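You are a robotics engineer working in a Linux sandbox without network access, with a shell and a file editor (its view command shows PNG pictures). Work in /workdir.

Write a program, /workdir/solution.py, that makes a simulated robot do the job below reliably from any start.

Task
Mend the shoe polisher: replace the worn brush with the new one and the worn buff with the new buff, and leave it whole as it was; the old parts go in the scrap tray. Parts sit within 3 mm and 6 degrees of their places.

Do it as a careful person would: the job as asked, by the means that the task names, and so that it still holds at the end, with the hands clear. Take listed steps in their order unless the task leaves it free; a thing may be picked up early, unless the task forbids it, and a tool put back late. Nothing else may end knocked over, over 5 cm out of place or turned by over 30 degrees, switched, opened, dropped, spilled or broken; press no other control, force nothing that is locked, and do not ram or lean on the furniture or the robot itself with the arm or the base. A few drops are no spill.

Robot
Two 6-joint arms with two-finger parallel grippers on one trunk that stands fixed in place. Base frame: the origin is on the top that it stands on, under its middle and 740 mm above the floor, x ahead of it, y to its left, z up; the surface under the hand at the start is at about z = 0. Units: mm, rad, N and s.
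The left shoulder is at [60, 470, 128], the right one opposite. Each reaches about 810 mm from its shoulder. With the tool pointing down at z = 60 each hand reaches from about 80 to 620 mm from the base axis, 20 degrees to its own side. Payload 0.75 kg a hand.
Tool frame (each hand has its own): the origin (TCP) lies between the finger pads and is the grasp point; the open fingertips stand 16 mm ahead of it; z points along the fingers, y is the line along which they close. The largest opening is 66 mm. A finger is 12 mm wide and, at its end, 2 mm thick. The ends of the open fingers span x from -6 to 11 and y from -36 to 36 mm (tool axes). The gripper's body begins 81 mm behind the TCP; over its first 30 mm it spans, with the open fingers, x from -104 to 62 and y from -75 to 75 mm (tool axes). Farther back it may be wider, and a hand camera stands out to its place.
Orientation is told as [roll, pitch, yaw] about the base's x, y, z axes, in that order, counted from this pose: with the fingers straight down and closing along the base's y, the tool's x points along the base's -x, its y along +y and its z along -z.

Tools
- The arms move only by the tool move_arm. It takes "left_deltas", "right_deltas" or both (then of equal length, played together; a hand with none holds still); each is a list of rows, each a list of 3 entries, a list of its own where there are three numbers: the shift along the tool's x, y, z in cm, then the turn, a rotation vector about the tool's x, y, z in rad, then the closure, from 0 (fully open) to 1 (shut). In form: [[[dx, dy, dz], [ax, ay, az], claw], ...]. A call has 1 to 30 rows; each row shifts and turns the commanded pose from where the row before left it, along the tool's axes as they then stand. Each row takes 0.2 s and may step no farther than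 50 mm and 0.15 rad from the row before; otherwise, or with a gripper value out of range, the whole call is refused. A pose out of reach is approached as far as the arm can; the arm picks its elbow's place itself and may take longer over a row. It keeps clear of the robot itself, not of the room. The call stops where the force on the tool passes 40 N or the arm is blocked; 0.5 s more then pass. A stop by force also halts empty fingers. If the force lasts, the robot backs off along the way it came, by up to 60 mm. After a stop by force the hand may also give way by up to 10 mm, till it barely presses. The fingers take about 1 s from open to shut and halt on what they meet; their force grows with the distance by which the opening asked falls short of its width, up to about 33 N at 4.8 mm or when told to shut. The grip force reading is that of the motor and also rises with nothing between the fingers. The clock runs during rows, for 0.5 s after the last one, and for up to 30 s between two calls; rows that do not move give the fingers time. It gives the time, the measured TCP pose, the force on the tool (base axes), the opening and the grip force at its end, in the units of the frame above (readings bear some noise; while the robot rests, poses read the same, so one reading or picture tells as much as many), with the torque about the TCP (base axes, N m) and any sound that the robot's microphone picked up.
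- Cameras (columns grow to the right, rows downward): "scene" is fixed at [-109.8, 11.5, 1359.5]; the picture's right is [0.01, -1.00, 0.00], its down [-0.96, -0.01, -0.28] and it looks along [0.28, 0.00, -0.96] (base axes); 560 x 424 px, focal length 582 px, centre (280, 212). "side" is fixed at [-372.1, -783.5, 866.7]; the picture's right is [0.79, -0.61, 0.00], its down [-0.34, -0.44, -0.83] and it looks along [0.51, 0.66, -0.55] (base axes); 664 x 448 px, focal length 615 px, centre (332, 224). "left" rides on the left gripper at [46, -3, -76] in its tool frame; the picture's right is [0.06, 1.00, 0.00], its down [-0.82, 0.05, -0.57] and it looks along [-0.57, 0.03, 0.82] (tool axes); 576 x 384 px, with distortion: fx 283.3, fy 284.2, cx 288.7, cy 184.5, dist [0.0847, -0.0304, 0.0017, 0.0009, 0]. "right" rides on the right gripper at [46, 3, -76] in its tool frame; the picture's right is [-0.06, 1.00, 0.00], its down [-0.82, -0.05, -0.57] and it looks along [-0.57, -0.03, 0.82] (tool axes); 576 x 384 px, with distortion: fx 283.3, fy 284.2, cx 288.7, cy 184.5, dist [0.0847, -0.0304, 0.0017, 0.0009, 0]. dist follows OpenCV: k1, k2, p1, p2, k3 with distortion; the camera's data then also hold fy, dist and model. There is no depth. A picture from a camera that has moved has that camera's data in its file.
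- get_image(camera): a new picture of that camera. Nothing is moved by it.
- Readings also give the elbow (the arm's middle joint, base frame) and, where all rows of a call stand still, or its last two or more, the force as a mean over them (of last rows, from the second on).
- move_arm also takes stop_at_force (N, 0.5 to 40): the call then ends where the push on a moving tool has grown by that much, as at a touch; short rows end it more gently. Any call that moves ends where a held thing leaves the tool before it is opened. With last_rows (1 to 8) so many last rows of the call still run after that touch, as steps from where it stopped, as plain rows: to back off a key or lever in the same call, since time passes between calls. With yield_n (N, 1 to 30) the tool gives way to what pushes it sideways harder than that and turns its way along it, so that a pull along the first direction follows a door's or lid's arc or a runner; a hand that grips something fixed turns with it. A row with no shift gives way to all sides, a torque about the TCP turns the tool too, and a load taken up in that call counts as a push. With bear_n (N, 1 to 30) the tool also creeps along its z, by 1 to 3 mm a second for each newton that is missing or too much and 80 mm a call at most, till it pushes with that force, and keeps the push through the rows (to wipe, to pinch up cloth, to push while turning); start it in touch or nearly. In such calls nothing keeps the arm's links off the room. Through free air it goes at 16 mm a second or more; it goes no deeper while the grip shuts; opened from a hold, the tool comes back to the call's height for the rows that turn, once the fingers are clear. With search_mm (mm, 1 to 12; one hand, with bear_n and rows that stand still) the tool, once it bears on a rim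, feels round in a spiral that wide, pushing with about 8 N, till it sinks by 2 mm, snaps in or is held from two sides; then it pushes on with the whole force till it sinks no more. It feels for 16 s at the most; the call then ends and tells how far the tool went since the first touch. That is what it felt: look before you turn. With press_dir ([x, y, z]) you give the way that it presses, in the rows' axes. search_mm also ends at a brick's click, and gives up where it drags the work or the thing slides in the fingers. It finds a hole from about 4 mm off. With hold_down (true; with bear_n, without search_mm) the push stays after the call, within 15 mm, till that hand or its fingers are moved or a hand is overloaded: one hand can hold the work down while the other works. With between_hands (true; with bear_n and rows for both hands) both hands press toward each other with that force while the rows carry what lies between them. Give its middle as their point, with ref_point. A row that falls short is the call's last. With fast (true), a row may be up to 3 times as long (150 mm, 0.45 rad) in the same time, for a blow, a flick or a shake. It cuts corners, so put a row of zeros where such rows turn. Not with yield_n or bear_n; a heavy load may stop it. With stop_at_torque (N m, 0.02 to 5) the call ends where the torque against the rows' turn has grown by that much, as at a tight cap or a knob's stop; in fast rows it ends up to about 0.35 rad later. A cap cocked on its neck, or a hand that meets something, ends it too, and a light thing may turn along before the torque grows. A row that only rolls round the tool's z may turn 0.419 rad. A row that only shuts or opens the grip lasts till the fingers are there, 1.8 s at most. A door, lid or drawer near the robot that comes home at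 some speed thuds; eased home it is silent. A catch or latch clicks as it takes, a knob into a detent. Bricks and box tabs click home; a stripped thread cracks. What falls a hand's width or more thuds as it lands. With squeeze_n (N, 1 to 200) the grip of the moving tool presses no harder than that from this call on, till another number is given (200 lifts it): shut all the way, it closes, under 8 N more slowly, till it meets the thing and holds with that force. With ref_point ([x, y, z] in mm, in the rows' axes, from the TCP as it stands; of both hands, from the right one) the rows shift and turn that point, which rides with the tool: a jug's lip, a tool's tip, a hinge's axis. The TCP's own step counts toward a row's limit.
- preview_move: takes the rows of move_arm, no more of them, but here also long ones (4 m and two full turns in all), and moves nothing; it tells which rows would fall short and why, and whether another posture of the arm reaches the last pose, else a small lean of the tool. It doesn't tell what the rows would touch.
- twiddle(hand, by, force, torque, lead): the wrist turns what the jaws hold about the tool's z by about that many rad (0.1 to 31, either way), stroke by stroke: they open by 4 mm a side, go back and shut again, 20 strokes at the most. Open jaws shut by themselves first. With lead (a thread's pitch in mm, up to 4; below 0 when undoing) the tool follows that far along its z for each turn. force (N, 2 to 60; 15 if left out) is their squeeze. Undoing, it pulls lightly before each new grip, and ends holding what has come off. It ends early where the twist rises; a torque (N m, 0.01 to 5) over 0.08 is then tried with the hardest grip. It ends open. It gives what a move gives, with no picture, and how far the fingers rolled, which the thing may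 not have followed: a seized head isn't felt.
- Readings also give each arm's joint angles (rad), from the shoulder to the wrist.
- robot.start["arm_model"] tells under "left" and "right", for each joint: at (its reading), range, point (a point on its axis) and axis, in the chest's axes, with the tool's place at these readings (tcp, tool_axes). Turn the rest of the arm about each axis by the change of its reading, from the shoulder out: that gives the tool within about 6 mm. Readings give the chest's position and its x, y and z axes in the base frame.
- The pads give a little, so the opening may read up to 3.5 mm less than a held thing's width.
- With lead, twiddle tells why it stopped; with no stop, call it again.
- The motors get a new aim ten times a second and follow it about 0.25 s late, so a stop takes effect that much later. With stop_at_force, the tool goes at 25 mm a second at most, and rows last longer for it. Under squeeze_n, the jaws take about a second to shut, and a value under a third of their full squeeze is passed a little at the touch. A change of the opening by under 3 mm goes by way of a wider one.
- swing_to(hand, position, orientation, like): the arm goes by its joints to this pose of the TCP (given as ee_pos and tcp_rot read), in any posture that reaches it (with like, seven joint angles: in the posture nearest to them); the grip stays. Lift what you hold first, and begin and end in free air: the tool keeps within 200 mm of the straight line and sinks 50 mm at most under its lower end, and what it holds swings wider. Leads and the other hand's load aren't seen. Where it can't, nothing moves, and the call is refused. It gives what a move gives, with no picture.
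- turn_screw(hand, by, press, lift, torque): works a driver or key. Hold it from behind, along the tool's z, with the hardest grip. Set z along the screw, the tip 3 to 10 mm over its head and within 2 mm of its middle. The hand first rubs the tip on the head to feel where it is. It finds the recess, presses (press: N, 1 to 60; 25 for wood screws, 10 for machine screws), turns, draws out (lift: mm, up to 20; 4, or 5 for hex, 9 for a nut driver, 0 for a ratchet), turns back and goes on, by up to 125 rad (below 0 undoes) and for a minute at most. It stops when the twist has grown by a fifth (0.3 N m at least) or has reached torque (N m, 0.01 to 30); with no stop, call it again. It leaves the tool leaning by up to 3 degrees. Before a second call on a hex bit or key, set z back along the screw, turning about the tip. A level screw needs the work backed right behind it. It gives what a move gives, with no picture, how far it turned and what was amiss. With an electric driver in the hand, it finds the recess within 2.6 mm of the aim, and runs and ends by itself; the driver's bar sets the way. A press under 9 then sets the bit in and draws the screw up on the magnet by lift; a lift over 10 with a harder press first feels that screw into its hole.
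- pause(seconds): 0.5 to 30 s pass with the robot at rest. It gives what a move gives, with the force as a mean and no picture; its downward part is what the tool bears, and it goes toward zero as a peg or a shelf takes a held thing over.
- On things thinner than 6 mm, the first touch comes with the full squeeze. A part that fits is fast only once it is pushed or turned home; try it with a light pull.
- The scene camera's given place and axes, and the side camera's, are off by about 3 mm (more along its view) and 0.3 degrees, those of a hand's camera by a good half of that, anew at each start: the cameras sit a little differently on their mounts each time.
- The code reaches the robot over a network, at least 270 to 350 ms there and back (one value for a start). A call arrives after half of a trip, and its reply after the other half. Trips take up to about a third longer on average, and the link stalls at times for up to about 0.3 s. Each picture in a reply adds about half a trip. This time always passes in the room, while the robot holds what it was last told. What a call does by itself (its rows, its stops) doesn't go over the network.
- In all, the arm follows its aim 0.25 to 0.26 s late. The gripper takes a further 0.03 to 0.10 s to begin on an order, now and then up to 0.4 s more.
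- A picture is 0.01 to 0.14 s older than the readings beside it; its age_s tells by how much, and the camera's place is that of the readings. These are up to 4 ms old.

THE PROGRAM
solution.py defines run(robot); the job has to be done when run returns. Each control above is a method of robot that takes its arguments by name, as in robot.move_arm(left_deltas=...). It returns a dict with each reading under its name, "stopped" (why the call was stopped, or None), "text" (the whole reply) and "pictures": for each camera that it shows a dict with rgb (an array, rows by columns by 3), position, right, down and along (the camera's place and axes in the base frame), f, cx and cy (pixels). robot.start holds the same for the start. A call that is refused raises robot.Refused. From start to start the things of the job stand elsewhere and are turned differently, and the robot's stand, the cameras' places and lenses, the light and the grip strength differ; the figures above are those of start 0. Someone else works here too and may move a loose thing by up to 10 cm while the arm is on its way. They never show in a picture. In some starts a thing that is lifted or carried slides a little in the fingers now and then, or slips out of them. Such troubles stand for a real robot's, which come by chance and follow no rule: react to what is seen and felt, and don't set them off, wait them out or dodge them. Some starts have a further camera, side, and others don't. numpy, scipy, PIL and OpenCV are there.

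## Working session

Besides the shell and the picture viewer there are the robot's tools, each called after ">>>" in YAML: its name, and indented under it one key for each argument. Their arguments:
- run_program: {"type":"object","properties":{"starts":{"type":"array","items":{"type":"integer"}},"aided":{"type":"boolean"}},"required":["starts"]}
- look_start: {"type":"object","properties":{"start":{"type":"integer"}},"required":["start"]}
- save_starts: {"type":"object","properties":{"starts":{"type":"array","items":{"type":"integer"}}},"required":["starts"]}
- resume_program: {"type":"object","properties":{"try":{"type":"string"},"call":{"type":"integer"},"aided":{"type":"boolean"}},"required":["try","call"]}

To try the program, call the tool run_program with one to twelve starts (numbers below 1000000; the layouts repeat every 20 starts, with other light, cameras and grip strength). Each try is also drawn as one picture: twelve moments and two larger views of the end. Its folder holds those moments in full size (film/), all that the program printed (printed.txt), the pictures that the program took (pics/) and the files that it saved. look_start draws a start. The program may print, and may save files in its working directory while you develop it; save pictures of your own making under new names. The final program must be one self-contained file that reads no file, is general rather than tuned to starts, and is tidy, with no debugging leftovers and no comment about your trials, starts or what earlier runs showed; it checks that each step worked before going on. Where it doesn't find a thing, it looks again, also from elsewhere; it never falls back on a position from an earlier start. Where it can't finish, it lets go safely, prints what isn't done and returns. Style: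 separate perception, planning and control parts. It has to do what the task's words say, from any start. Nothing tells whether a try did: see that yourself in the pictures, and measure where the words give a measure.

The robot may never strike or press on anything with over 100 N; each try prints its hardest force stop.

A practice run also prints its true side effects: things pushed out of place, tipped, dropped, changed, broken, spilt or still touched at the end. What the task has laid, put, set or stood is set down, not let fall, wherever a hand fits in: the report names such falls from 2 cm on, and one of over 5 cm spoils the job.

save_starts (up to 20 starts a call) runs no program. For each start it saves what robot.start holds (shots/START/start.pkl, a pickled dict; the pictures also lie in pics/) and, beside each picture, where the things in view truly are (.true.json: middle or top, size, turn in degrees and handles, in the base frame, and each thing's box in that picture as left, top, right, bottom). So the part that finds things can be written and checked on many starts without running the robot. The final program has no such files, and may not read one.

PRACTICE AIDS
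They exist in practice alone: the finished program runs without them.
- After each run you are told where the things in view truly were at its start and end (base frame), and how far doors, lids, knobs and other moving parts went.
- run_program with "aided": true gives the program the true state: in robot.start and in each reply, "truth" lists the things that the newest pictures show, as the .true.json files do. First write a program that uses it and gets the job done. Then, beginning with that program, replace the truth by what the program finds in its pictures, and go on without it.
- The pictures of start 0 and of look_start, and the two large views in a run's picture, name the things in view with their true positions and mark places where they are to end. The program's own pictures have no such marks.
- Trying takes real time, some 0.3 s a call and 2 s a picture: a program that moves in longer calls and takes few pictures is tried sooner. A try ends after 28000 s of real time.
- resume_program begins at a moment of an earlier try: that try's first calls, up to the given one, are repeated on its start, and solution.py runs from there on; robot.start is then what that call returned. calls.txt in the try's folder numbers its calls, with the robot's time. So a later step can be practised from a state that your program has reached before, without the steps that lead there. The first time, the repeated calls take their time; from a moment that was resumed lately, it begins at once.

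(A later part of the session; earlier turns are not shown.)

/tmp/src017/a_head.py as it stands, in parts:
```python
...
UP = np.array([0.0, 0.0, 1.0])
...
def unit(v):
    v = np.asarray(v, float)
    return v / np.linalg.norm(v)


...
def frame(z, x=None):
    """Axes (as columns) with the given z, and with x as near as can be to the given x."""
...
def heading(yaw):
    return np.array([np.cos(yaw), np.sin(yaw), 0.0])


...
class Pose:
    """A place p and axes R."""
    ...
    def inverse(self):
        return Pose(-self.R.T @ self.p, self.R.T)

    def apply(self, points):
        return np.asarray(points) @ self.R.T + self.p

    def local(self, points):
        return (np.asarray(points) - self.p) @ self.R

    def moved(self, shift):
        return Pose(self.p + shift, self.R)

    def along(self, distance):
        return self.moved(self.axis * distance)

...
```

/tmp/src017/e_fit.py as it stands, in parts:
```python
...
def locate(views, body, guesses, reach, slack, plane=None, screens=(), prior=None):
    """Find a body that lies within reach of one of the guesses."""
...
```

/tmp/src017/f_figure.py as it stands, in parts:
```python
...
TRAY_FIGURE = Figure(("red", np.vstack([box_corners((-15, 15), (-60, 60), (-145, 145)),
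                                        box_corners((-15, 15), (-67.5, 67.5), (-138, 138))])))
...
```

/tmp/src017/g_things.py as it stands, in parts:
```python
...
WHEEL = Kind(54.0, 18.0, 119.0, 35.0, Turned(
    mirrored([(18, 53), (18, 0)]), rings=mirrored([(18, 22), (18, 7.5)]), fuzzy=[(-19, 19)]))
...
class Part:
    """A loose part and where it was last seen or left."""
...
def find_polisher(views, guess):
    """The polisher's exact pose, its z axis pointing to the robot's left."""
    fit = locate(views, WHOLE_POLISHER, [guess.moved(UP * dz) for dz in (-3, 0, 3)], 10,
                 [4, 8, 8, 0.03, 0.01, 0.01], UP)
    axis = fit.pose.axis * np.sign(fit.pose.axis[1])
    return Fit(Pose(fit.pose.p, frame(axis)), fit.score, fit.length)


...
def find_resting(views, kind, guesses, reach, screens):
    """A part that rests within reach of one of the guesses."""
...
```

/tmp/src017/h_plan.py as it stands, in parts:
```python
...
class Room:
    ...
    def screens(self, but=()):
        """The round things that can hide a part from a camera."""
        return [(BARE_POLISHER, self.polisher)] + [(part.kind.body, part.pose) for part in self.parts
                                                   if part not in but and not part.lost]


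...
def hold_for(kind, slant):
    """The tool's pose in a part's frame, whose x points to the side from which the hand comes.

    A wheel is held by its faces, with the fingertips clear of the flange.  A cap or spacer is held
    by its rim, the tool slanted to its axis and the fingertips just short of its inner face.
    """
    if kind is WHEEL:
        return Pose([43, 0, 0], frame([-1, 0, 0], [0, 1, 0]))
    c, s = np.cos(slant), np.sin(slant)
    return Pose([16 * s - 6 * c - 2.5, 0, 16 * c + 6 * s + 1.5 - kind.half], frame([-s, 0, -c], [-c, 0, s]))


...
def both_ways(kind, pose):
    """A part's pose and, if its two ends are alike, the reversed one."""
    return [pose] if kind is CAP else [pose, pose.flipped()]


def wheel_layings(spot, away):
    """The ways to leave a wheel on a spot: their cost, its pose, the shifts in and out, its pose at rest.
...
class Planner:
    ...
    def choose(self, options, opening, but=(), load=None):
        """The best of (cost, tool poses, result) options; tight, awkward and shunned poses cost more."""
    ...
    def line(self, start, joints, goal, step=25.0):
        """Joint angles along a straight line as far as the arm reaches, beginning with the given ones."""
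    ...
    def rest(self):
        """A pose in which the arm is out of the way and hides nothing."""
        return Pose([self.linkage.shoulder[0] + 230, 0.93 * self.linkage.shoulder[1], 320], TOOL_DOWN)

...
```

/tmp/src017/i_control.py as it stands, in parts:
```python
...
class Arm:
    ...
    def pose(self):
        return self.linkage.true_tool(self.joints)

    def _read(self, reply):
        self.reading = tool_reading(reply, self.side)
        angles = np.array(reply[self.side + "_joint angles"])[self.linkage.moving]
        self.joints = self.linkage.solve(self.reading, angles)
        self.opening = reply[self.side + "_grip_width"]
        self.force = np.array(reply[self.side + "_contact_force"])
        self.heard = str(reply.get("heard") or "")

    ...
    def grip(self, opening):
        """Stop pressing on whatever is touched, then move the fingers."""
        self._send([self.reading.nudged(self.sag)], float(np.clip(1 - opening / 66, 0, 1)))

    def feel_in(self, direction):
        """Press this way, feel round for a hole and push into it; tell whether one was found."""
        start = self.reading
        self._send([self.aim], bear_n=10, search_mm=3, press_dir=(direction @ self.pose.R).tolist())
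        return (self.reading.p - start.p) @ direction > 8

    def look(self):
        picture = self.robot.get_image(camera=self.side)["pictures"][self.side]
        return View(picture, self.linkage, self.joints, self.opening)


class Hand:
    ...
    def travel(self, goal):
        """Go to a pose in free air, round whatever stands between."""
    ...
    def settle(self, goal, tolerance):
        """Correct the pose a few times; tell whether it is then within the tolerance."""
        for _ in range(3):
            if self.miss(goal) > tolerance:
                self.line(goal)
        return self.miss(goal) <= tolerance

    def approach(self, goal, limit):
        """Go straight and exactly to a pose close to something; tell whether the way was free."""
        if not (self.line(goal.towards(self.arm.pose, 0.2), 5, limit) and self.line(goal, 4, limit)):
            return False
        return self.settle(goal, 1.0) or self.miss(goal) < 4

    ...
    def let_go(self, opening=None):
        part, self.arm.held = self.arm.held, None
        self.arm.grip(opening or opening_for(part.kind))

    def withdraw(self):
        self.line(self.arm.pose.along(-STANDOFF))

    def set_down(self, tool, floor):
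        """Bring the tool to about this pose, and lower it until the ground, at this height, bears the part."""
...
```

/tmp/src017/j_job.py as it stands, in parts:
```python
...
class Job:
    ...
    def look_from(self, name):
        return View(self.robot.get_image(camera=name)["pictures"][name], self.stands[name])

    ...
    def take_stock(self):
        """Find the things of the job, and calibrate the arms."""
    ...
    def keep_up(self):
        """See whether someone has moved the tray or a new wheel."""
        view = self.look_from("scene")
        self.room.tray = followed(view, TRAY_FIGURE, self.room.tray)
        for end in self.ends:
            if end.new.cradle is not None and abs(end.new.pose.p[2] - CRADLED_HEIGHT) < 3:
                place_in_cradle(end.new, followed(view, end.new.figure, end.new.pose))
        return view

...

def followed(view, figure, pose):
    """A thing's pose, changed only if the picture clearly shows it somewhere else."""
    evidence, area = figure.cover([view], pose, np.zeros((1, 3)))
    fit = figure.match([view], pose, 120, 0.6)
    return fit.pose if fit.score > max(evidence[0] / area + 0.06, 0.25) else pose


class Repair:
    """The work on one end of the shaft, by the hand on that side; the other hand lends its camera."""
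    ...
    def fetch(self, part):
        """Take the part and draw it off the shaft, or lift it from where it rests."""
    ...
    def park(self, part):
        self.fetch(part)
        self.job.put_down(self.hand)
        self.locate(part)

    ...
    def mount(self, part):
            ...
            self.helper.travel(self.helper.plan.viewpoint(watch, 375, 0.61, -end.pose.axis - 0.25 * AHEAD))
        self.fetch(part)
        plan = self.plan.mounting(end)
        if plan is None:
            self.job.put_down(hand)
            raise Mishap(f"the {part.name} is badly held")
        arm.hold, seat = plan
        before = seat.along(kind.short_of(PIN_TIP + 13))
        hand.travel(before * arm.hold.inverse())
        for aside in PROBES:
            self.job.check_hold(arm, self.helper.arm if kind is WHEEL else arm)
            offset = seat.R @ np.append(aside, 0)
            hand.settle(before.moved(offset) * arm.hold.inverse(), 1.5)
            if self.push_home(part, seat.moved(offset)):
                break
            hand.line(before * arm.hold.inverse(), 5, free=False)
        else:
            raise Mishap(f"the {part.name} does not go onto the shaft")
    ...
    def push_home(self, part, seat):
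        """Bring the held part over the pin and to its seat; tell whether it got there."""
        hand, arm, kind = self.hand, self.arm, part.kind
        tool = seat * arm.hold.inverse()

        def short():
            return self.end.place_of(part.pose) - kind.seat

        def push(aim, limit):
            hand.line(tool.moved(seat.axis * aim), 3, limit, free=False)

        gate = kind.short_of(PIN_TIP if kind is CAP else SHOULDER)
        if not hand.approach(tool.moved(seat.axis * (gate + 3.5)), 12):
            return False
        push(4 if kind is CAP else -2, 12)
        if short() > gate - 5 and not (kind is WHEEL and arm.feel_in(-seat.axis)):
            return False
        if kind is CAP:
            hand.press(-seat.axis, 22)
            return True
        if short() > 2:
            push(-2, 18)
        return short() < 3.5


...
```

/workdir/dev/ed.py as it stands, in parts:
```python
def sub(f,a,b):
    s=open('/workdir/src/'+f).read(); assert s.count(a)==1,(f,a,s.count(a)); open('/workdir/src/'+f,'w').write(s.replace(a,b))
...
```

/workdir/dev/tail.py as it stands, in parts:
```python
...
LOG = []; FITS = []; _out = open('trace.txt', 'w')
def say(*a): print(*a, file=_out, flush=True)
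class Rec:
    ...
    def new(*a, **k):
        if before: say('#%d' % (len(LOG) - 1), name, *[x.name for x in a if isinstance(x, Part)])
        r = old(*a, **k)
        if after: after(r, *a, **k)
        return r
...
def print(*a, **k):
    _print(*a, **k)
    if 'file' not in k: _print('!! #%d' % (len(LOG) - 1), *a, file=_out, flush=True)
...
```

```bash
cd /workdir && cat > /tmp/e5.py <<'E'
exec(open('/workdir/dev/ed.py').read())
sub('h_plan.py','Pose([43, 0, 0]','Pose([46, 0, 0]')
sub('g_things.py','for dz in (-3, 0, 3)], 10,','for dz in (-3, 0, 3)], 20,')
sub('j_job.py','''        hand.travel(before * arm.hold.inverse())
''','''        hand.travel(before.moved(UP * 15) * arm.hold.inverse())
''')
sub('j_job.py','''        if short() > gate - 5 and not (kind is WHEEL and arm.feel_in(-seat.axis)):
            return False
''','''        while kind is WHEEL and short() > 10 and arm.feel_in(-seat.axis):
            pass
        if short() > gate - 5:
            return False
''')
sub('j_job.py','followed(view, TRAY_FIGURE, self.room.tray)','followed(view, TRAY_FIGURE, self.room.tray, 0.25)')
sub('j_job.py','followed(view, end.new.figure, end.new.pose))','followed(view, end.new.figure, end.new.pose, 0.55))')
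sub('j_job.py','def followed(view, figure, pose):','def followed(view, figure, pose, least):')
sub('j_job.py','area + 0.06, 0.25) else','area + 0.06, least) else')
E
python3 /tmp/e5.py; cat dev/build.sh; python3 - <<'E'
import json
d=json.load(open('/workdir/shots/0/pics/000_scene.true.json'))
for t in (d if isinstance(d,list) else d['things']): print({k:v for k,v in t.items() if k!='box'})
E
head -5 runs/017_start20/calls.txt
```

```text
#!/bin/bash
# build.sh [dev] : concatenate src into solution.py (with the tracing tail if "dev")
cd /workdir; cat src/*.py > solution.py; [ "$1" = dev ] && cat dev/tail.py $2 >> solution.py; python3 -m py_compile solution.py && wc -l solution.py
{'name': 'new brush', 'centre': [403.0, 326.0, 63.0], 'size': [109.0, 109.0, 36.0], 'yaw': 5.0, 'tilt': 90, 'foot_top_z': [8.0, 117.0]}
{'name': 'shaft spacer', 'centre': [235.0, 170.0, 95.0], 'size': [42.0, 42.0, 14.0], 'yaw': 90.0, 'tilt': 90, 'foot_top_z': [74.0, 116.0]}
{'name': 'new buff', 'centre': [274.0, -289.0, 63.0], 'size': [109.0, 109.0, 36.0], 'yaw': 31.0, 'tilt': 90, 'foot_top_z': [8.0, 117.0]}
{'name': 'shaft spacer', 'centre': [235.0, -120.0, 95.0], 'size': [42.0, 42.0, 14.0], 'yaw': -90.0, 'tilt': 90, 'foot_top_z': [74.0, 116.0]}
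{'name': 'end cap', 'centre': [235.0, 190.0, 95.0], 'size': [28.0, 28.0, 24.0], 'yaw': 90.0, 'tilt': 90, 'foot_top_z': [81.0, 109.0]}
{'name': 'end cap', 'centre': [235.0, -140.0, 95.0], 'size': [28.0, 28.0, 24.0], 'yaw': 90.0, 'tilt': 90, 'foot_top_z': [81.0, 109.0]}
{'name': 'worn brush', 'centre': [235.0, 144.0, 95.0], 'size': [109.0, 109.0, 36.0], 'yaw': 90.0, 'tilt': 90, 'foot_top_z': [40.0, 149.0]}
{'name': 'worn buff', 'centre': [235.0, -94.0, 95.0], 'size': [109.0, 109.0, 36.0], 'yaw': -90.0, 'tilt': 90, 'foot_top_z': [40.0, 149.0]}
{'name': 'scrap tray', 'top': [405.0, 25.0, 4.0], 'size': [284.0, 129.0], 'yaw': -90.0}
{'name': 'scrap tray', 'centre': [405.0, 25.0, 15.0], 'size': [290.0, 135.0, 30.0], 'yaw': -90.0, 'tilt': 0, 'foot_top_z': [0.0, 30.0]}
{'name': 'wheel cradle', 'centre': [403.0, 326.0, 13.0], 'size': [64.0, 100.0, 26.0], 'yaw': -85.0, 'tilt': 0, 'foot_top_z': [0.0, 26.0]}
{'name': 'wheel cradle', 'centre': [274.0, -289.0, 13.0], 'size': [64.0, 100.0, 26.0], 'yaw': -59.0, 'tilt': 0, 'foot_top_z': [0.0, 26.0]}
{'name': 'leaflet', 'centre': [584.0, 25.0, 133.0], 'size': [420.0, 193.0, 265.0], 'yaw': -90.0, 'tilt': 0, 'foot_top_z': [0.0, 265.0]}
{'name': 'shoe nozzle', 'centre': [301.0, 535.0, 43.0], 'size': [43.0, 91.0, 85.0], 'yaw': -90.0, 'tilt': 0, 'foot_top_z': [0.0, 85.0]}
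{'name': 'short air tube', 'centre': [410.0, 535.0, 45.0], 'size': [34.0, 48.0, 89.0], 'yaw': -90.0, 'tilt': 0, 'foot_top_z': [0.0, 89.0]}
1 3.6 s move_arm
2 8.2 s move_arm
3 8.6 s get_image
4 14.5 s move_arm
5 14.9 s get_image
```

```bash
cd /workdir && cat > dev/s1.py <<'E'


def truth_of(job, name):
    job.look_from('scene')
    for t in LOG[-1][2]['truth']:
        if t['name'] == name and 'centre' in t: return t
def scenario(robot):
    job = Job(robot); job.take_stock(); rep = Repair(job, job.ends[0]); end = rep.end; hand, arm = rep.hand, rep.arm
    rep.park(end.cap); rep.park(end.spacer); rep.fetch(end.worn); part = end.worn
    spot = np.array([235., 330, 0])
    job.room.parts = [p for p in job.room.parts]
    opts = []
    for yaw in np.arange(16) * np.pi / 8:
        for cost, wheel, entry, out, resting in wheel_layings(spot, heading(yaw)):
            for way in both_ways(WHEEL, wheel):
                tool = way * arm.hold.inverse()
                opts.append((cost, [tool, tool.moved(out), tool.moved(entry)], (tool, entry, out, resting)))
    tool, entry, out, resting = hand.plan.choose(opts, 66, [part], arm.hold.apply(WHEEL.skin))
    hand.travel(tool.moved(entry)); hand.set_down(tool, 0); hand.let_go(66); part.pose = resting
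    hand.line(arm.pose.moved(out), 6, free=False); hand.line(arm.pose.along(-20).moved(UP * 35)); rep.locate(part)
    say('LAID', len(LOG) - 1)
    def attempt(name, make, opening):
        c = part.pose.p; opts = []
        for yaw in np.arange(16) * np.pi / 8:
            for tool in make(c, heading(yaw)): opts.append((0, [tool, tool.along(-50)], (tool, yaw)))
        tool, yaw = hand.plan.choose(opts, opening, [part])
        arm.grip(opening); hand.travel(tool.along(-60)); v = arm.look()
        part.pose = find_resting([v], WHEEL, [part.pose], 20, job.room.screens([part])).pose
        tool = tool.moved(part.pose.p - c); hand.settle(tool.along(-45), 2)
        ok = hand.approach(tool.along(-22), 10); say(name, 'pre', ok, tool.local(arm.pose.p))
        ok = hand.line(tool, 2, 6, free=False); say(name, 'in', ok, tool.local(arm.pose.p), arm.force); arm.look()
        arm.grip(0); say(name, 'closed', arm.opening, tool.local(arm.pose.p)); arm.look()
        z0 = arm.pose
        hand.line(arm.pose.moved(UP * 25), 3, free=False); r = robot.pause(seconds=3); arm._read(r); say(name, 'lifted', arm.opening); arm.look(); job.look_from('side')
        t = truth_of(job, part.name); say('   truth', t and (t['centre'], t['tilt'], t['foot_top_z']))
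        hand.line(z0, 3, 8, free=False); arm.grip(opening); hand.withdraw(); job.rest(hand)
        t = truth_of(job, part.name); part.pose = Pose(t['centre'], np.eye(3))
    def bore(c, d):
        for s in (1, -1):
            R = frame(-UP, np.cross(d, UP) * s)
            yield Pose(c + d * 30 + UP * (18 + 16 - 14) - R[:, 0] * 2.5, R)
    def chord(c, d):
        R = frame(-UP, d); yield Pose(c + d * 53 + UP * 2, R)
    def corner(c, d):
        z = unit(-d - UP)
        for s in (1, -1):
            yield Pose(c + d * 54 + UP * 18 + z * 6, frame(z, np.cross(d, UP) * s))
    for name, make, opening in (('corner', corner, 64), ('bore', bore, 56), ('chord', chord, 66)):
        try: attempt(name, make, opening)
        except Exception: say(traceback.format_exc())
_run = scenario
E
bash dev/build.sh dev dev/s1.py
```

```text
2054 solution.py
```

>>> run_program:
  starts: [0]
  aided: true

```text
start 0: the program ran to its end; ended at 368 s after 169 calls; force stops 0; side effects: worn wheel left is still touched; picture: runs/018_start0/film.png
truly, at the start (base frame, mm): new brush middle [403.0, 326.0, 63.0], turned 5.0 degrees; shaft spacer middle [235.0, 170.0, 95.0], turned 90.0 degrees; new buff middle [274.0, -289.0, 63.0], turned 31.0 degrees; shaft spacer middle [235.0, -120.0, 95.0], turned -90.0 degrees; end cap middle [235.0, 190.0, 95.0], turned 90.0 degrees; end cap middle [235.0, -140.0, 95.0], turned 90.0 degrees; worn brush middle [235.0, 144.0, 95.0], turned 90.0 degrees; worn buff middle [235.0, -94.0, 95.0], turned -90.0 degrees; scrap tray top [405.0, 25.0, 4.0], turned -90.0 degrees; scrap tray middle [405.0, 25.0, 15.0], turned -90.0 degrees; wheel cradle middle [403.0, 326.0, 13.0], turned -85.0 degrees; wheel cradle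 middle [274.0, -289.0, 13.0], turned -59.0 degrees; leaflet middle [584.0, 25.0, 133.0], turned -90.0 degrees; shoe nozzle middle [301.0, 535.0, 43.0], turned -90.0 degrees; short air tube middle [410.0, 535.0, 45.0], turned -90.0 degrees
truly, at the end (base frame, mm): new brush middle [403.0, 326.0, 63.0], turned 5.0 degrees; shaft spacer middle [203.0, 305.0, 7.0], turned 61.0 degrees; new buff middle [274.0, -289.0, 63.0], turned 31.0 degrees; shaft spacer middle [235.0, -120.0, 95.0], turned -90.0 degrees; end cap middle [96.0, 229.0, 12.0], turned -180.0 degrees; end cap middle [235.0, -140.0, 95.0], turned 90.0 degrees; worn brush middle [291.0, 402.0, 292.0], turned -161.0 degrees; worn buff middle [235.0, -94.0, 95.0], turned -90.0 degrees; scrap tray top [405.0, 25.0, 4.0], turned -90.0 degrees; shoe nozzle middle [301.0, 535.0, 43.0], turned -90.0 degrees; short air tube middle [410.0, 535.0, 45.0], turned -90.0 degrees; shoe nozzle middle [301.0, 615.0, 43.0], turned -90.0 degrees; long air tube middle [410.0, 615.0, 70.0], turned -90.0 degrees; timer knob middle [195.0, 535.0, 9.0], turned -90.0 degrees; wheel cradle middle [274.0, -289.0, 13.0], turned -59.0 degrees; wheel cradle middle [403.0, 326.0, 13.0], turned -85.0 degrees
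```

```bash
cd /workdir && sed -n '/LAID/,$p' runs/018_start0/trace.txt | cut -c1-200; grep -B8 LAID runs/018_start0/trace.txt | cut -c1-200
```

```text
LAID 101
    rest #104 fit 0.21 L200 P[47.3 77.6 54. ] a[100.  -1.  -2.] d[ 0.2 16.8 12.1] 0.1deg
      #106 l lim 10 F [-1.4, 0.2, 2.9] w 65.3 
      #107 l lim 10 F [-0.1, 2.1, 1.2] w 65.3 
corner pre True [ -0.4  -0.2 -21.8]
      #108 l lim 6 F [-0.7, -0.2, 1.8] w 65.3 
corner in True [ 0.9 -1.2 -0.7] [-0.7 -0.2  1.8]
corner closed 0.0 [ 1.3 -1.6 -0.8]
corner lifted 0.0
   truth ([244.0, 330.0, 27.0], 10, [-2.0, 55.0])
      #117 l lim 8 F [-0.3, -0.3, 1.6] w 0.0 
    rest #125 fit 0.45 L356 P[244.4 333.1  27.1] a[  0.   1. 100.] d[0.4 3.1 0.1] 0.4deg
      #127 l lim 10 F [0.6, -0.3, 2.4] w 56.1 
      #128 l lim 10 F [2.9, -2.2, -0.1] w 56.1 
bore pre True [  0.5  -0.  -22.9]
      #132 l lim 6 F [0.2, -0.5, 2.2] w 56.1 ['stopped in row 9 (left hand): FORCE']
bore in False [ 0.5 -0.6 -9.1] [ 0.2 -0.5  2.2]
bore closed 50.8 [-1.7 -2.5 -9.2]
bore lifted 50.8
   truth ([251.0, 329.0, 52.0], 8, [26.0, 79.0])
      #141 l lim 8 F [0.8, 0.8, 4.5] w 50.8 
    rest #148 fit 0.17 L340 P[271.7 425.3 288.9] a[  0.  -0. 100.] d[-16.3  19.3  -0.1] 0.3deg
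      #151 l lim 10 F [1.5, 1.1, 1.2] w 66.0 
      #152 l lim 10 F [-0.2, -1.1, 1.1] w 66.0 
chord pre True [  1.7  -0.3 -23.7]
      #156 l lim 6 F [1.4, 0.7, 1.4] w 66.0 
chord in True [ 0.5 -0.6 -0. ] [1.4 0.7 1.4]
chord closed 51.2 [-0.1 -0.4  0.4]
chord lifted 51.2
   truth ([214.0, 420.0, 283.0], 7, [256.0, 311.0])
      #165 l lim 8 F [3.1, 0.6, 1.8] w 51.2 
real 414
    rest #92 fit 0.37 L251 P[253.8 334.5  17.9] a[  1.   1. 100.] d[18.8  4.5 -0.1] 0.4deg
#92 seek worn brush
    strays #94 fit 0.57 L100 P[290.8 494.1  54. ] a[-67.  74.   1.] fit 0.55 L121 P[288.1 491.6  54. ] a[-67.  74.   1.] fit 0.48 L211 P[247.1 330.9  18. ] a[  1.   0. 100.]
    rest #96 fit 0.28 L395 P[276.5 495.4  54. ] a[-31.  95.   1.] d[-0.1 -9.7 10.6] 24.4deg
    confirm False P[290.8 494.1  54. ] a[-67.  74.   1.]
    strays #99 fit 0.61 L101 P[35.4 87.7 54. ] a[100.  -1.  -1.] fit 0.56 L130 P[ 33.1 262.8  54. ] a[100.   4.  -1.] fit 0.54 L137 P[ 32.9 285.8  54. ] a[100.   3.  -0.]
    rest #101 fit 0.63 L102 P[35.4 94.5 54. ] a[100.  -1.  -2.] d[-0.  -6.8 -0.1] 0.4deg
    confirm True P[35.4 87.7 54. ] a[100.  -1.  -1.]
LAID 101
```

View /workdir/runs/018_start0/film.png

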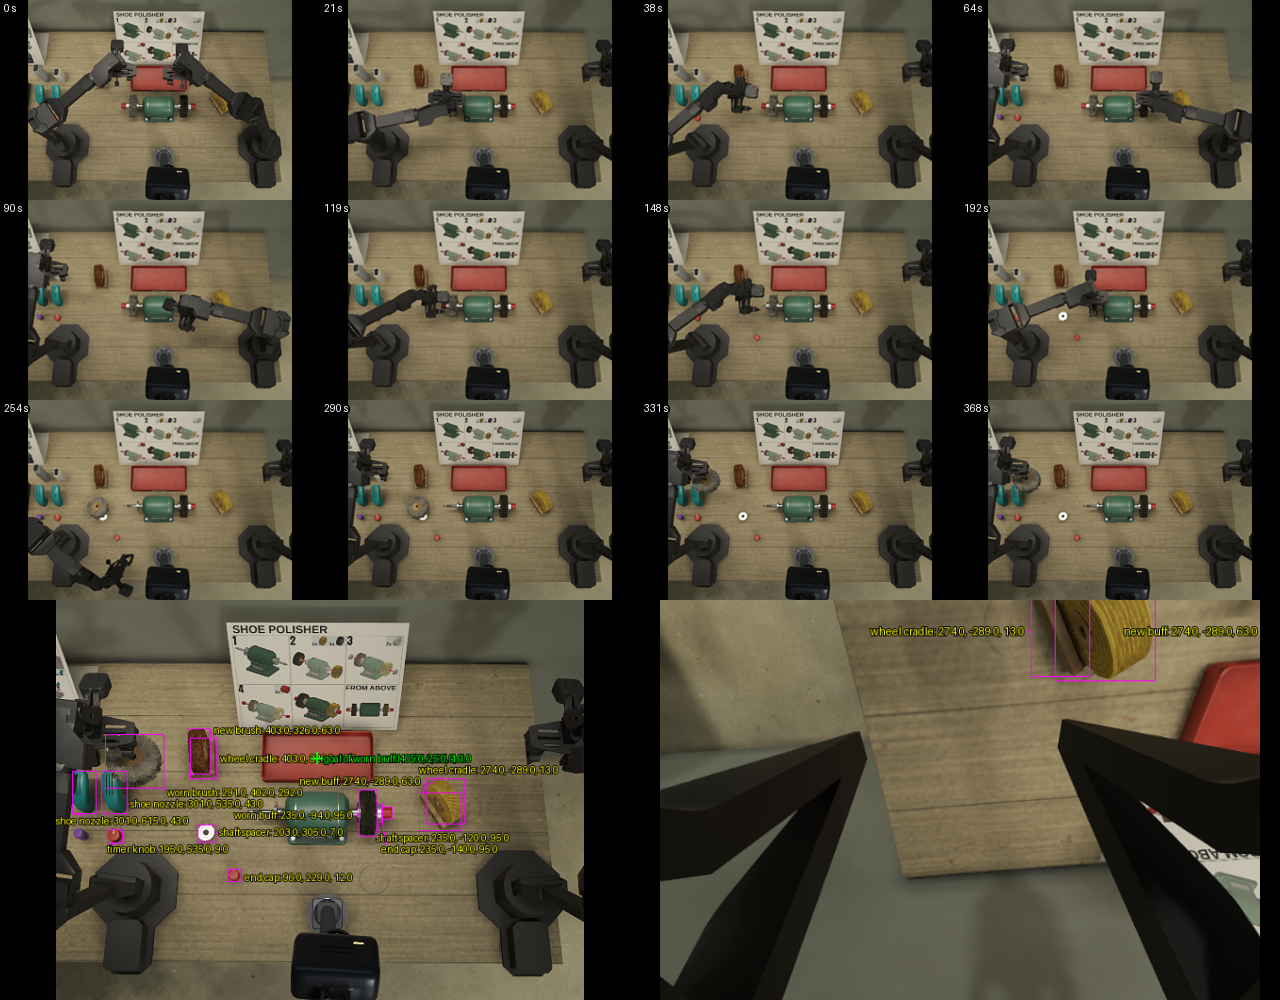

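```bash
cd /workdir && python3 - <<'E'
s=open('dev/s1.py').read()
s=s.replace("rep.park(end.cap); rep.park(end.spacer); rep.fetch(end.worn); part = end.worn","part = end.worn; spot = np.array([245., 330, 0]); dummy = Part('x', WHEEL, Pose(spot + UP * 18, np.eye(3))); job.room.parts.append(dummy)\n    rep.park(end.cap); rep.park(end.spacer); rep.fetch(end.worn); job.room.parts.remove(dummy)")
s=s.replace("    spot = np.array([235., 330, 0])\n","").replace("rep.locate(part)","job.rest(hand); part.pose = Pose(truth_of(job, part.name)['centre'], np.eye(3))")
s=s.replace("(('corner', corner, 64), ('bore', bore, 56), ('chord', chord, 66))","(('corner', corner, 64), ('chord', chord, 66), ('corner2', corner2, 60), ('bore', bore, 56))")
s=s.replace("    for name, make, opening in","""    def corner2(c, d):
        z = unit(-d * 0.64 - UP * 0.77)
        for s in (1, -1):
            yield Pose(c + d * 54 + UP * 18 + z * 1 - d * 1, frame(z, np.cross(d, UP) * s))
    for name, make, opening in""")
s=s.replace("UP * (18 + 16 - 14)","UP * (18 + 16 - 3)").replace("tool.along(-22)","tool.along(-12)")
open('dev/s1.py','w').write(s)
E
bash dev/build.sh dev dev/s1.py
```

```text
2058 solution.py
```

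>>> run_program:
  starts: [0]
  aided: true

```text
start 0: the program ran to its end; ended at 351 s after 158 calls; force stops 0; side effects: none; picture: runs/019_start0/film.png
truly, at the start (base frame, mm): new brush middle [403.0, 326.0, 63.0], turned 5.0 degrees; shaft spacer middle [235.0, 170.0, 95.0], turned 90.0 degrees; new buff middle [274.0, -289.0, 63.0], turned 31.0 degrees; shaft spacer middle [235.0, -120.0, 95.0], turned -90.0 degrees; end cap middle [235.0, 190.0, 95.0], turned 90.0 degrees; end cap middle [235.0, -140.0, 95.0], turned 90.0 degrees; worn brush middle [235.0, 144.0, 95.0], turned 90.0 degrees; worn buff middle [235.0, -94.0, 95.0], turned -90.0 degrees; scrap tray top [405.0, 25.0, 4.0], turned -90.0 degrees; scrap tray middle [405.0, 25.0, 15.0], turned -90.0 degrees; wheel cradle middle [403.0, 326.0, 13.0], turned -85.0 degrees; wheel cradle middle [274.0, -289.0, 13.0], turned -59.0 degrees; leaflet middle [584.0, 25.0, 133.0], turned -90.0 degrees; shoe nozzle middle [301.0, 535.0, 43.0], turned -90.0 degrees; short air tube middle [410.0, 535.0, 45.0], turned -90.0 degrees
truly, at the end (base frame, mm): new brush middle [403.0, 326.0, 63.0], turned 5.0 degrees; shaft spacer middle [47.0, 149.0, 7.0], turned 151.0 degrees; new buff middle [274.0, -289.0, 63.0], turned 31.0 degrees; shaft spacer middle [235.0, -120.0, 95.0], turned -90.0 degrees; end cap middle [96.0, 227.0, 12.0], turned -180.0 degrees; end cap middle [235.0, -140.0, 95.0], turned 90.0 degrees; worn brush middle [298.0, 291.0, 18.0], turned 87.0 degrees; worn buff middle [235.0, -94.0, 95.0], turned -90.0 degrees; scrap tray top [405.0, 25.0, 4.0], turned -90.0 degrees; shoe nozzle middle [301.0, 535.0, 43.0], turned -90.0 degrees; short air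 tube middle [410.0, 535.0, 45.0], turned -90.0 degrees; shoe nozzle middle [301.0, 615.0, 43.0], turned -90.0 degrees; long air tube middle [410.0, 615.0, 70.0], turned -90.0 degrees; timer knob middle [195.0, 535.0, 9.0], turned -90.0 degrees; wheel cradle middle [403.0, 326.0, 13.0], turned -85.0 degrees; wheel cradle middle [274.0, -289.0, 13.0], turned -59.0 degrees
```

```bash
cd /workdir && sed -n '/LAID/,$p' runs/019_start0/trace.txt | cut -c1-200
```

```text
LAID 92
Traceback (most recent call last):
  File "solution.py", line 2056, in scenario
    try: attempt(name, make, opening)
         ~~~~~~~^^^^^^^^^^^^^^^^^^^^^
  File "solution.py", line 2029, in attempt
    tool, yaw = hand.plan.choose(opts, opening, [part])
    ^^^^^^^^^
TypeError: cannot unpack non-iterable NoneType object

    rest #95 fit 0.76 L301 P[245.5 320.6  18.3] a[ -0.  -0. 100.] d[-2.5  0.6  0.3] 0.1deg
      #98 l lim 10 F [0.7, -0.6, 1.2] w 65.3 
      #99 l lim 10 F [0.7, 0.7, 1.6] w 65.3 
chord pre True [ -0.3   0.4 -12.2]
      #101 l lim 6 F [1.8, 0.3, 2.5] w 65.7 
chord in True [-1.  -1.1 -0.4] [1.8 0.3 2.5]
chord closed 0.0 [-1.7 -1.4 -0.4]
chord lifted 0.0
   truth ([263.0, 311.0, 18.0], 180, [0.0, 36.0])
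      #110 l lim 8 F [0.3, -0.6, 2.9] w 0.0 
    rest #117 fit 0.77 L271 P[260.8 310.8  18.1] a[ -0.   0. 100.] d[-2.2  0.8  0.1] 0.3deg
      #119 l lim 10 F [-0.8, -0.8, 1.7] w 59.7 
      #120 l lim 10 F [0.0, 1.0, 1.1] w 59.7 
corner2 pre True [ -0.9   1.  -13. ]
      #124 l lim 6 F [-0.4, -1.6, 2.2] w 59.7 
corner2 in True [-0.6 -0.8 -0.2] [-0.4 -1.6  2.2]
      #126 l lim None F [0.5, 0.9, 0.5] w 0.0 ['stopped in row 2 (left hand): the held thing left the tool']
corner2 closed 0.0 [-4.7  1.6 -2.4]
corner2 lifted 0.0
   truth ([283.0, 302.0, 18.0], 180, [0.0, 36.0])
      #133 l lim 8 F [-0.7, -1.7, 1.9] w 0.0 
Traceback (most recent call last):
  File "solution.py", line 2056, in scenario
    try: attempt(name, make, opening)
         ~~~~~~~^^^^^^^^^^^^^^^^^^^^^
  File "solution.py", line 2040, in attempt
    t = truth_of(job, part.name); part.pose = Pose(t['centre'], np.eye(3))
                                                   ~^^^^^^^^^^
TypeError: 'NoneType' object is not subscriptable

    rest #140 fit 0.24 L283 P[241.6 303.3  18.1] a[ -0.   0. 100.] d[-19.1  -7.5   0. ] 0.1deg
      #142 l lim 10 F [1.2, 0.8, 2.3] w 55.4 
      #143 l lim 10 F [-0.4, -0.1, 1.7] w 55.4 
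bore pre True [ -0.3   0.4 -12.5]
      #145 l lim 6 F [1.1, -1.3, -1.1] w 55.4 ['stopped in row 7 (left hand): FORCE']
bore in False [-0.3 -1.1 -2.1] [ 1.1 -1.3 -1.1]
bore closed 0.0 [ 0.5 -2.6 -2.2]
bore lifted 0.0
   truth ([284.0, 300.0, 18.0], 180, [0.0, 36.0])
      #154 l lim 8 F [0.8, -0.1, 2.0] w 0.0 
real 362
```

```bash
cd /workdir && ls -la src dev && wc -l src/* && diff -r /tmp/src017 src
```

```text
dev:
total 180
drwxr-xr-x  2 agent agent 4096 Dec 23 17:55 .
drwxr-xr-x 10 agent agent 4096 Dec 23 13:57 ..
-rw-r--r--  1 agent agent 4072 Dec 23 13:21 ba.py
-rw-r--r--  1 agent agent 3740 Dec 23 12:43 base.py
-rw-r--r--  1 agent agent 1681 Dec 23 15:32 brief.py
-rwxr-xr-x  1 agent agent  246 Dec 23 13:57 build.sh
-rw-r--r--  1 agent agent  613 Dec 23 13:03 cal1.py
-rw-r--r--  1 agent agent 2805 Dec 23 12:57 ctl.py
-rw-r--r--  1 agent agent 1694 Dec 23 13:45 d0.py
-rw-r--r--  1 agent agent 1200 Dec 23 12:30 e1.py
-rw-r--r--  1 agent agent 2099 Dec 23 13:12 e10.py
-rw-r--r--  1 agent agent  561 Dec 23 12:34 e2.py
-rw-r--r--  1 agent agent  652 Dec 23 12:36 e3.py
-rw-r--r--  1 agent agent  603 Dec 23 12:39 e4.py
-rw-r--r--  1 agent agent  633 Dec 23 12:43 e5.py
-rw-r--r--  1 agent agent 1644 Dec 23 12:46 e6.py
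-rw-r--r--  1 agent agent  507 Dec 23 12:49 e7.py
-rw-r--r--  1 agent agent 1682 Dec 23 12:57 e8.py
-rw-r--r--  1 agent agent 1842 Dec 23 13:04 e9.py
-rw-r--r--  1 agent agent  347 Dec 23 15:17 ed.py
-rw-r--r--  1 agent agent 1984 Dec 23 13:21 em.py
-rw-r--r--  1 agent agent  656 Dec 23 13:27 err0.pkl
-rw-r--r--  1 agent agent 1161 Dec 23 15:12 fits.py
-rw-r--r--  1 agent agent 3343 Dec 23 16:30 mock.py
-rw-r--r--  1 agent agent  281 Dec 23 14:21 mockall.sh
-rw-r--r--  1 agent agent 1947 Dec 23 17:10 mockrand.py
-rw-r--r--  1 agent agent  713 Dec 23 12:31 mont.py
-rw-r--r--  1 agent agent  935 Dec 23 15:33 moves.py
-rw-r--r--  1 agent agent 1073 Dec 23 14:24 noroute.py
-rw-r--r--  1 agent agent 1357 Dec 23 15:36 pred.py
-rw-r--r--  1 agent agent  738 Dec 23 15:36 pred2.py
-rw-r--r--  1 agent agent 1698 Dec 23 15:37 pred3.py
-rw-r--r--  1 agent agent 1216 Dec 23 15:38 pred4.py
-rw-r--r--  1 agent agent 2158 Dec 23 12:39 quick.py
-rw-r--r--  1 agent agent  680 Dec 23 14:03 replay.py
-rw-r--r--  1 agent agent 2089 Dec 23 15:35 resid.py
-rw-r--r--  1 agent agent 3427 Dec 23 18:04 s1.py
-rw-r--r--  1 agent agent 1172 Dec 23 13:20 sfm.py
-rw-r--r--  1 agent agent  692 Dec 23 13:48 sh.py
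-rw-r--r--  1 agent agent  460 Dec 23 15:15 t1.py
-rw-r--r--  1 agent agent  649 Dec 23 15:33 t2.py
-rw-r--r--  1 agent agent 4910 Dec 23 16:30 tail.py
-rw-r--r--  1 agent agent 1818 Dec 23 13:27 vt.py

src:
total 112
drwxr-xr-x  2 agent agent  4096 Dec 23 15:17 .
drwxr-xr-x 10 agent agent  4096 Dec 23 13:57 ..
-rw-r--r--  1 agent agent  8493 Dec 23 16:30 a_head.py
-rw-r--r--  1 agent agent  8036 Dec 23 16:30 b_view.py
-rw-r--r--  1 agent agent  7004 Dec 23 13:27 d_survey.py
-rw-r--r--  1 agent agent 10674 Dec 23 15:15 e_fit.py
-rw-r--r--  1 agent agent  3482 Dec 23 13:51 f_figure.py
-rw-r--r--  1 agent agent  7332 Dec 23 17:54 g_things.py
-rw-r--r--  1 agent agent 20678 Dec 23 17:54 h_plan.py
-rw-r--r--  1 agent agent  8091 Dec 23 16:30 i_control.py
-rw-r--r--  1 agent agent 18711 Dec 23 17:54 j_job.py
  247 src/a_head.py
  143 src/b_view.py
  123 src/d_survey.py
  200 src/e_fit.py
   66 src/f_figure.py
  156 src/g_things.py
  383 src/h_plan.py
  181 src/i_control.py
  431 src/j_job.py
 1930 total
diff -r /tmp/src017/g_things.py src/g_things.py
79c79
<     fit = locate(views, WHOLE_POLISHER, [guess.moved(UP * dz) for dz in (-3, 0, 3)], 10,
---
>     fit = locate(views, WHOLE_POLISHER, [guess.moved(UP * dz) for dz in (-3, 0, 3)], 20,
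diff -r /tmp/src017/h_plan.py src/h_plan.py
118c118
<         return Pose([43, 0, 0], frame([-1, 0, 0], [0, 1, 0]))
---
>         return Pose([46, 0, 0], frame([-1, 0, 0], [0, 1, 0]))
diff -r /tmp/src017/j_job.py src/j_job.py
102c102
<         self.room.tray = followed(view, TRAY_FIGURE, self.room.tray)
---
>         self.room.tray = followed(view, TRAY_FIGURE, self.room.tray, 0.25)
105c105
<                 place_in_cradle(end.new, followed(view, end.new.figure, end.new.pose))
---
>                 place_in_cradle(end.new, followed(view, end.new.figure, end.new.pose, 0.55))
158c158
< def followed(view, figure, pose):
---
> def followed(view, figure, pose, least):
162c162
<     return fit.pose if fit.score > max(evidence[0] / area + 0.06, 0.25) else pose
---
>     return fit.pose if fit.score > max(evidence[0] / area + 0.06, least) else pose
377c377
<         hand.travel(before * arm.hold.inverse())
---
>         hand.travel(before.moved(UP * 15) * arm.hold.inverse())
410c410,412
<         if short() > gate - 5 and not (kind is WHEEL and arm.feel_in(-seat.axis)):
---
>         while kind is WHEEL and short() > 10 and arm.feel_in(-seat.axis):
>             pass
>         if short() > gate - 5:
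```

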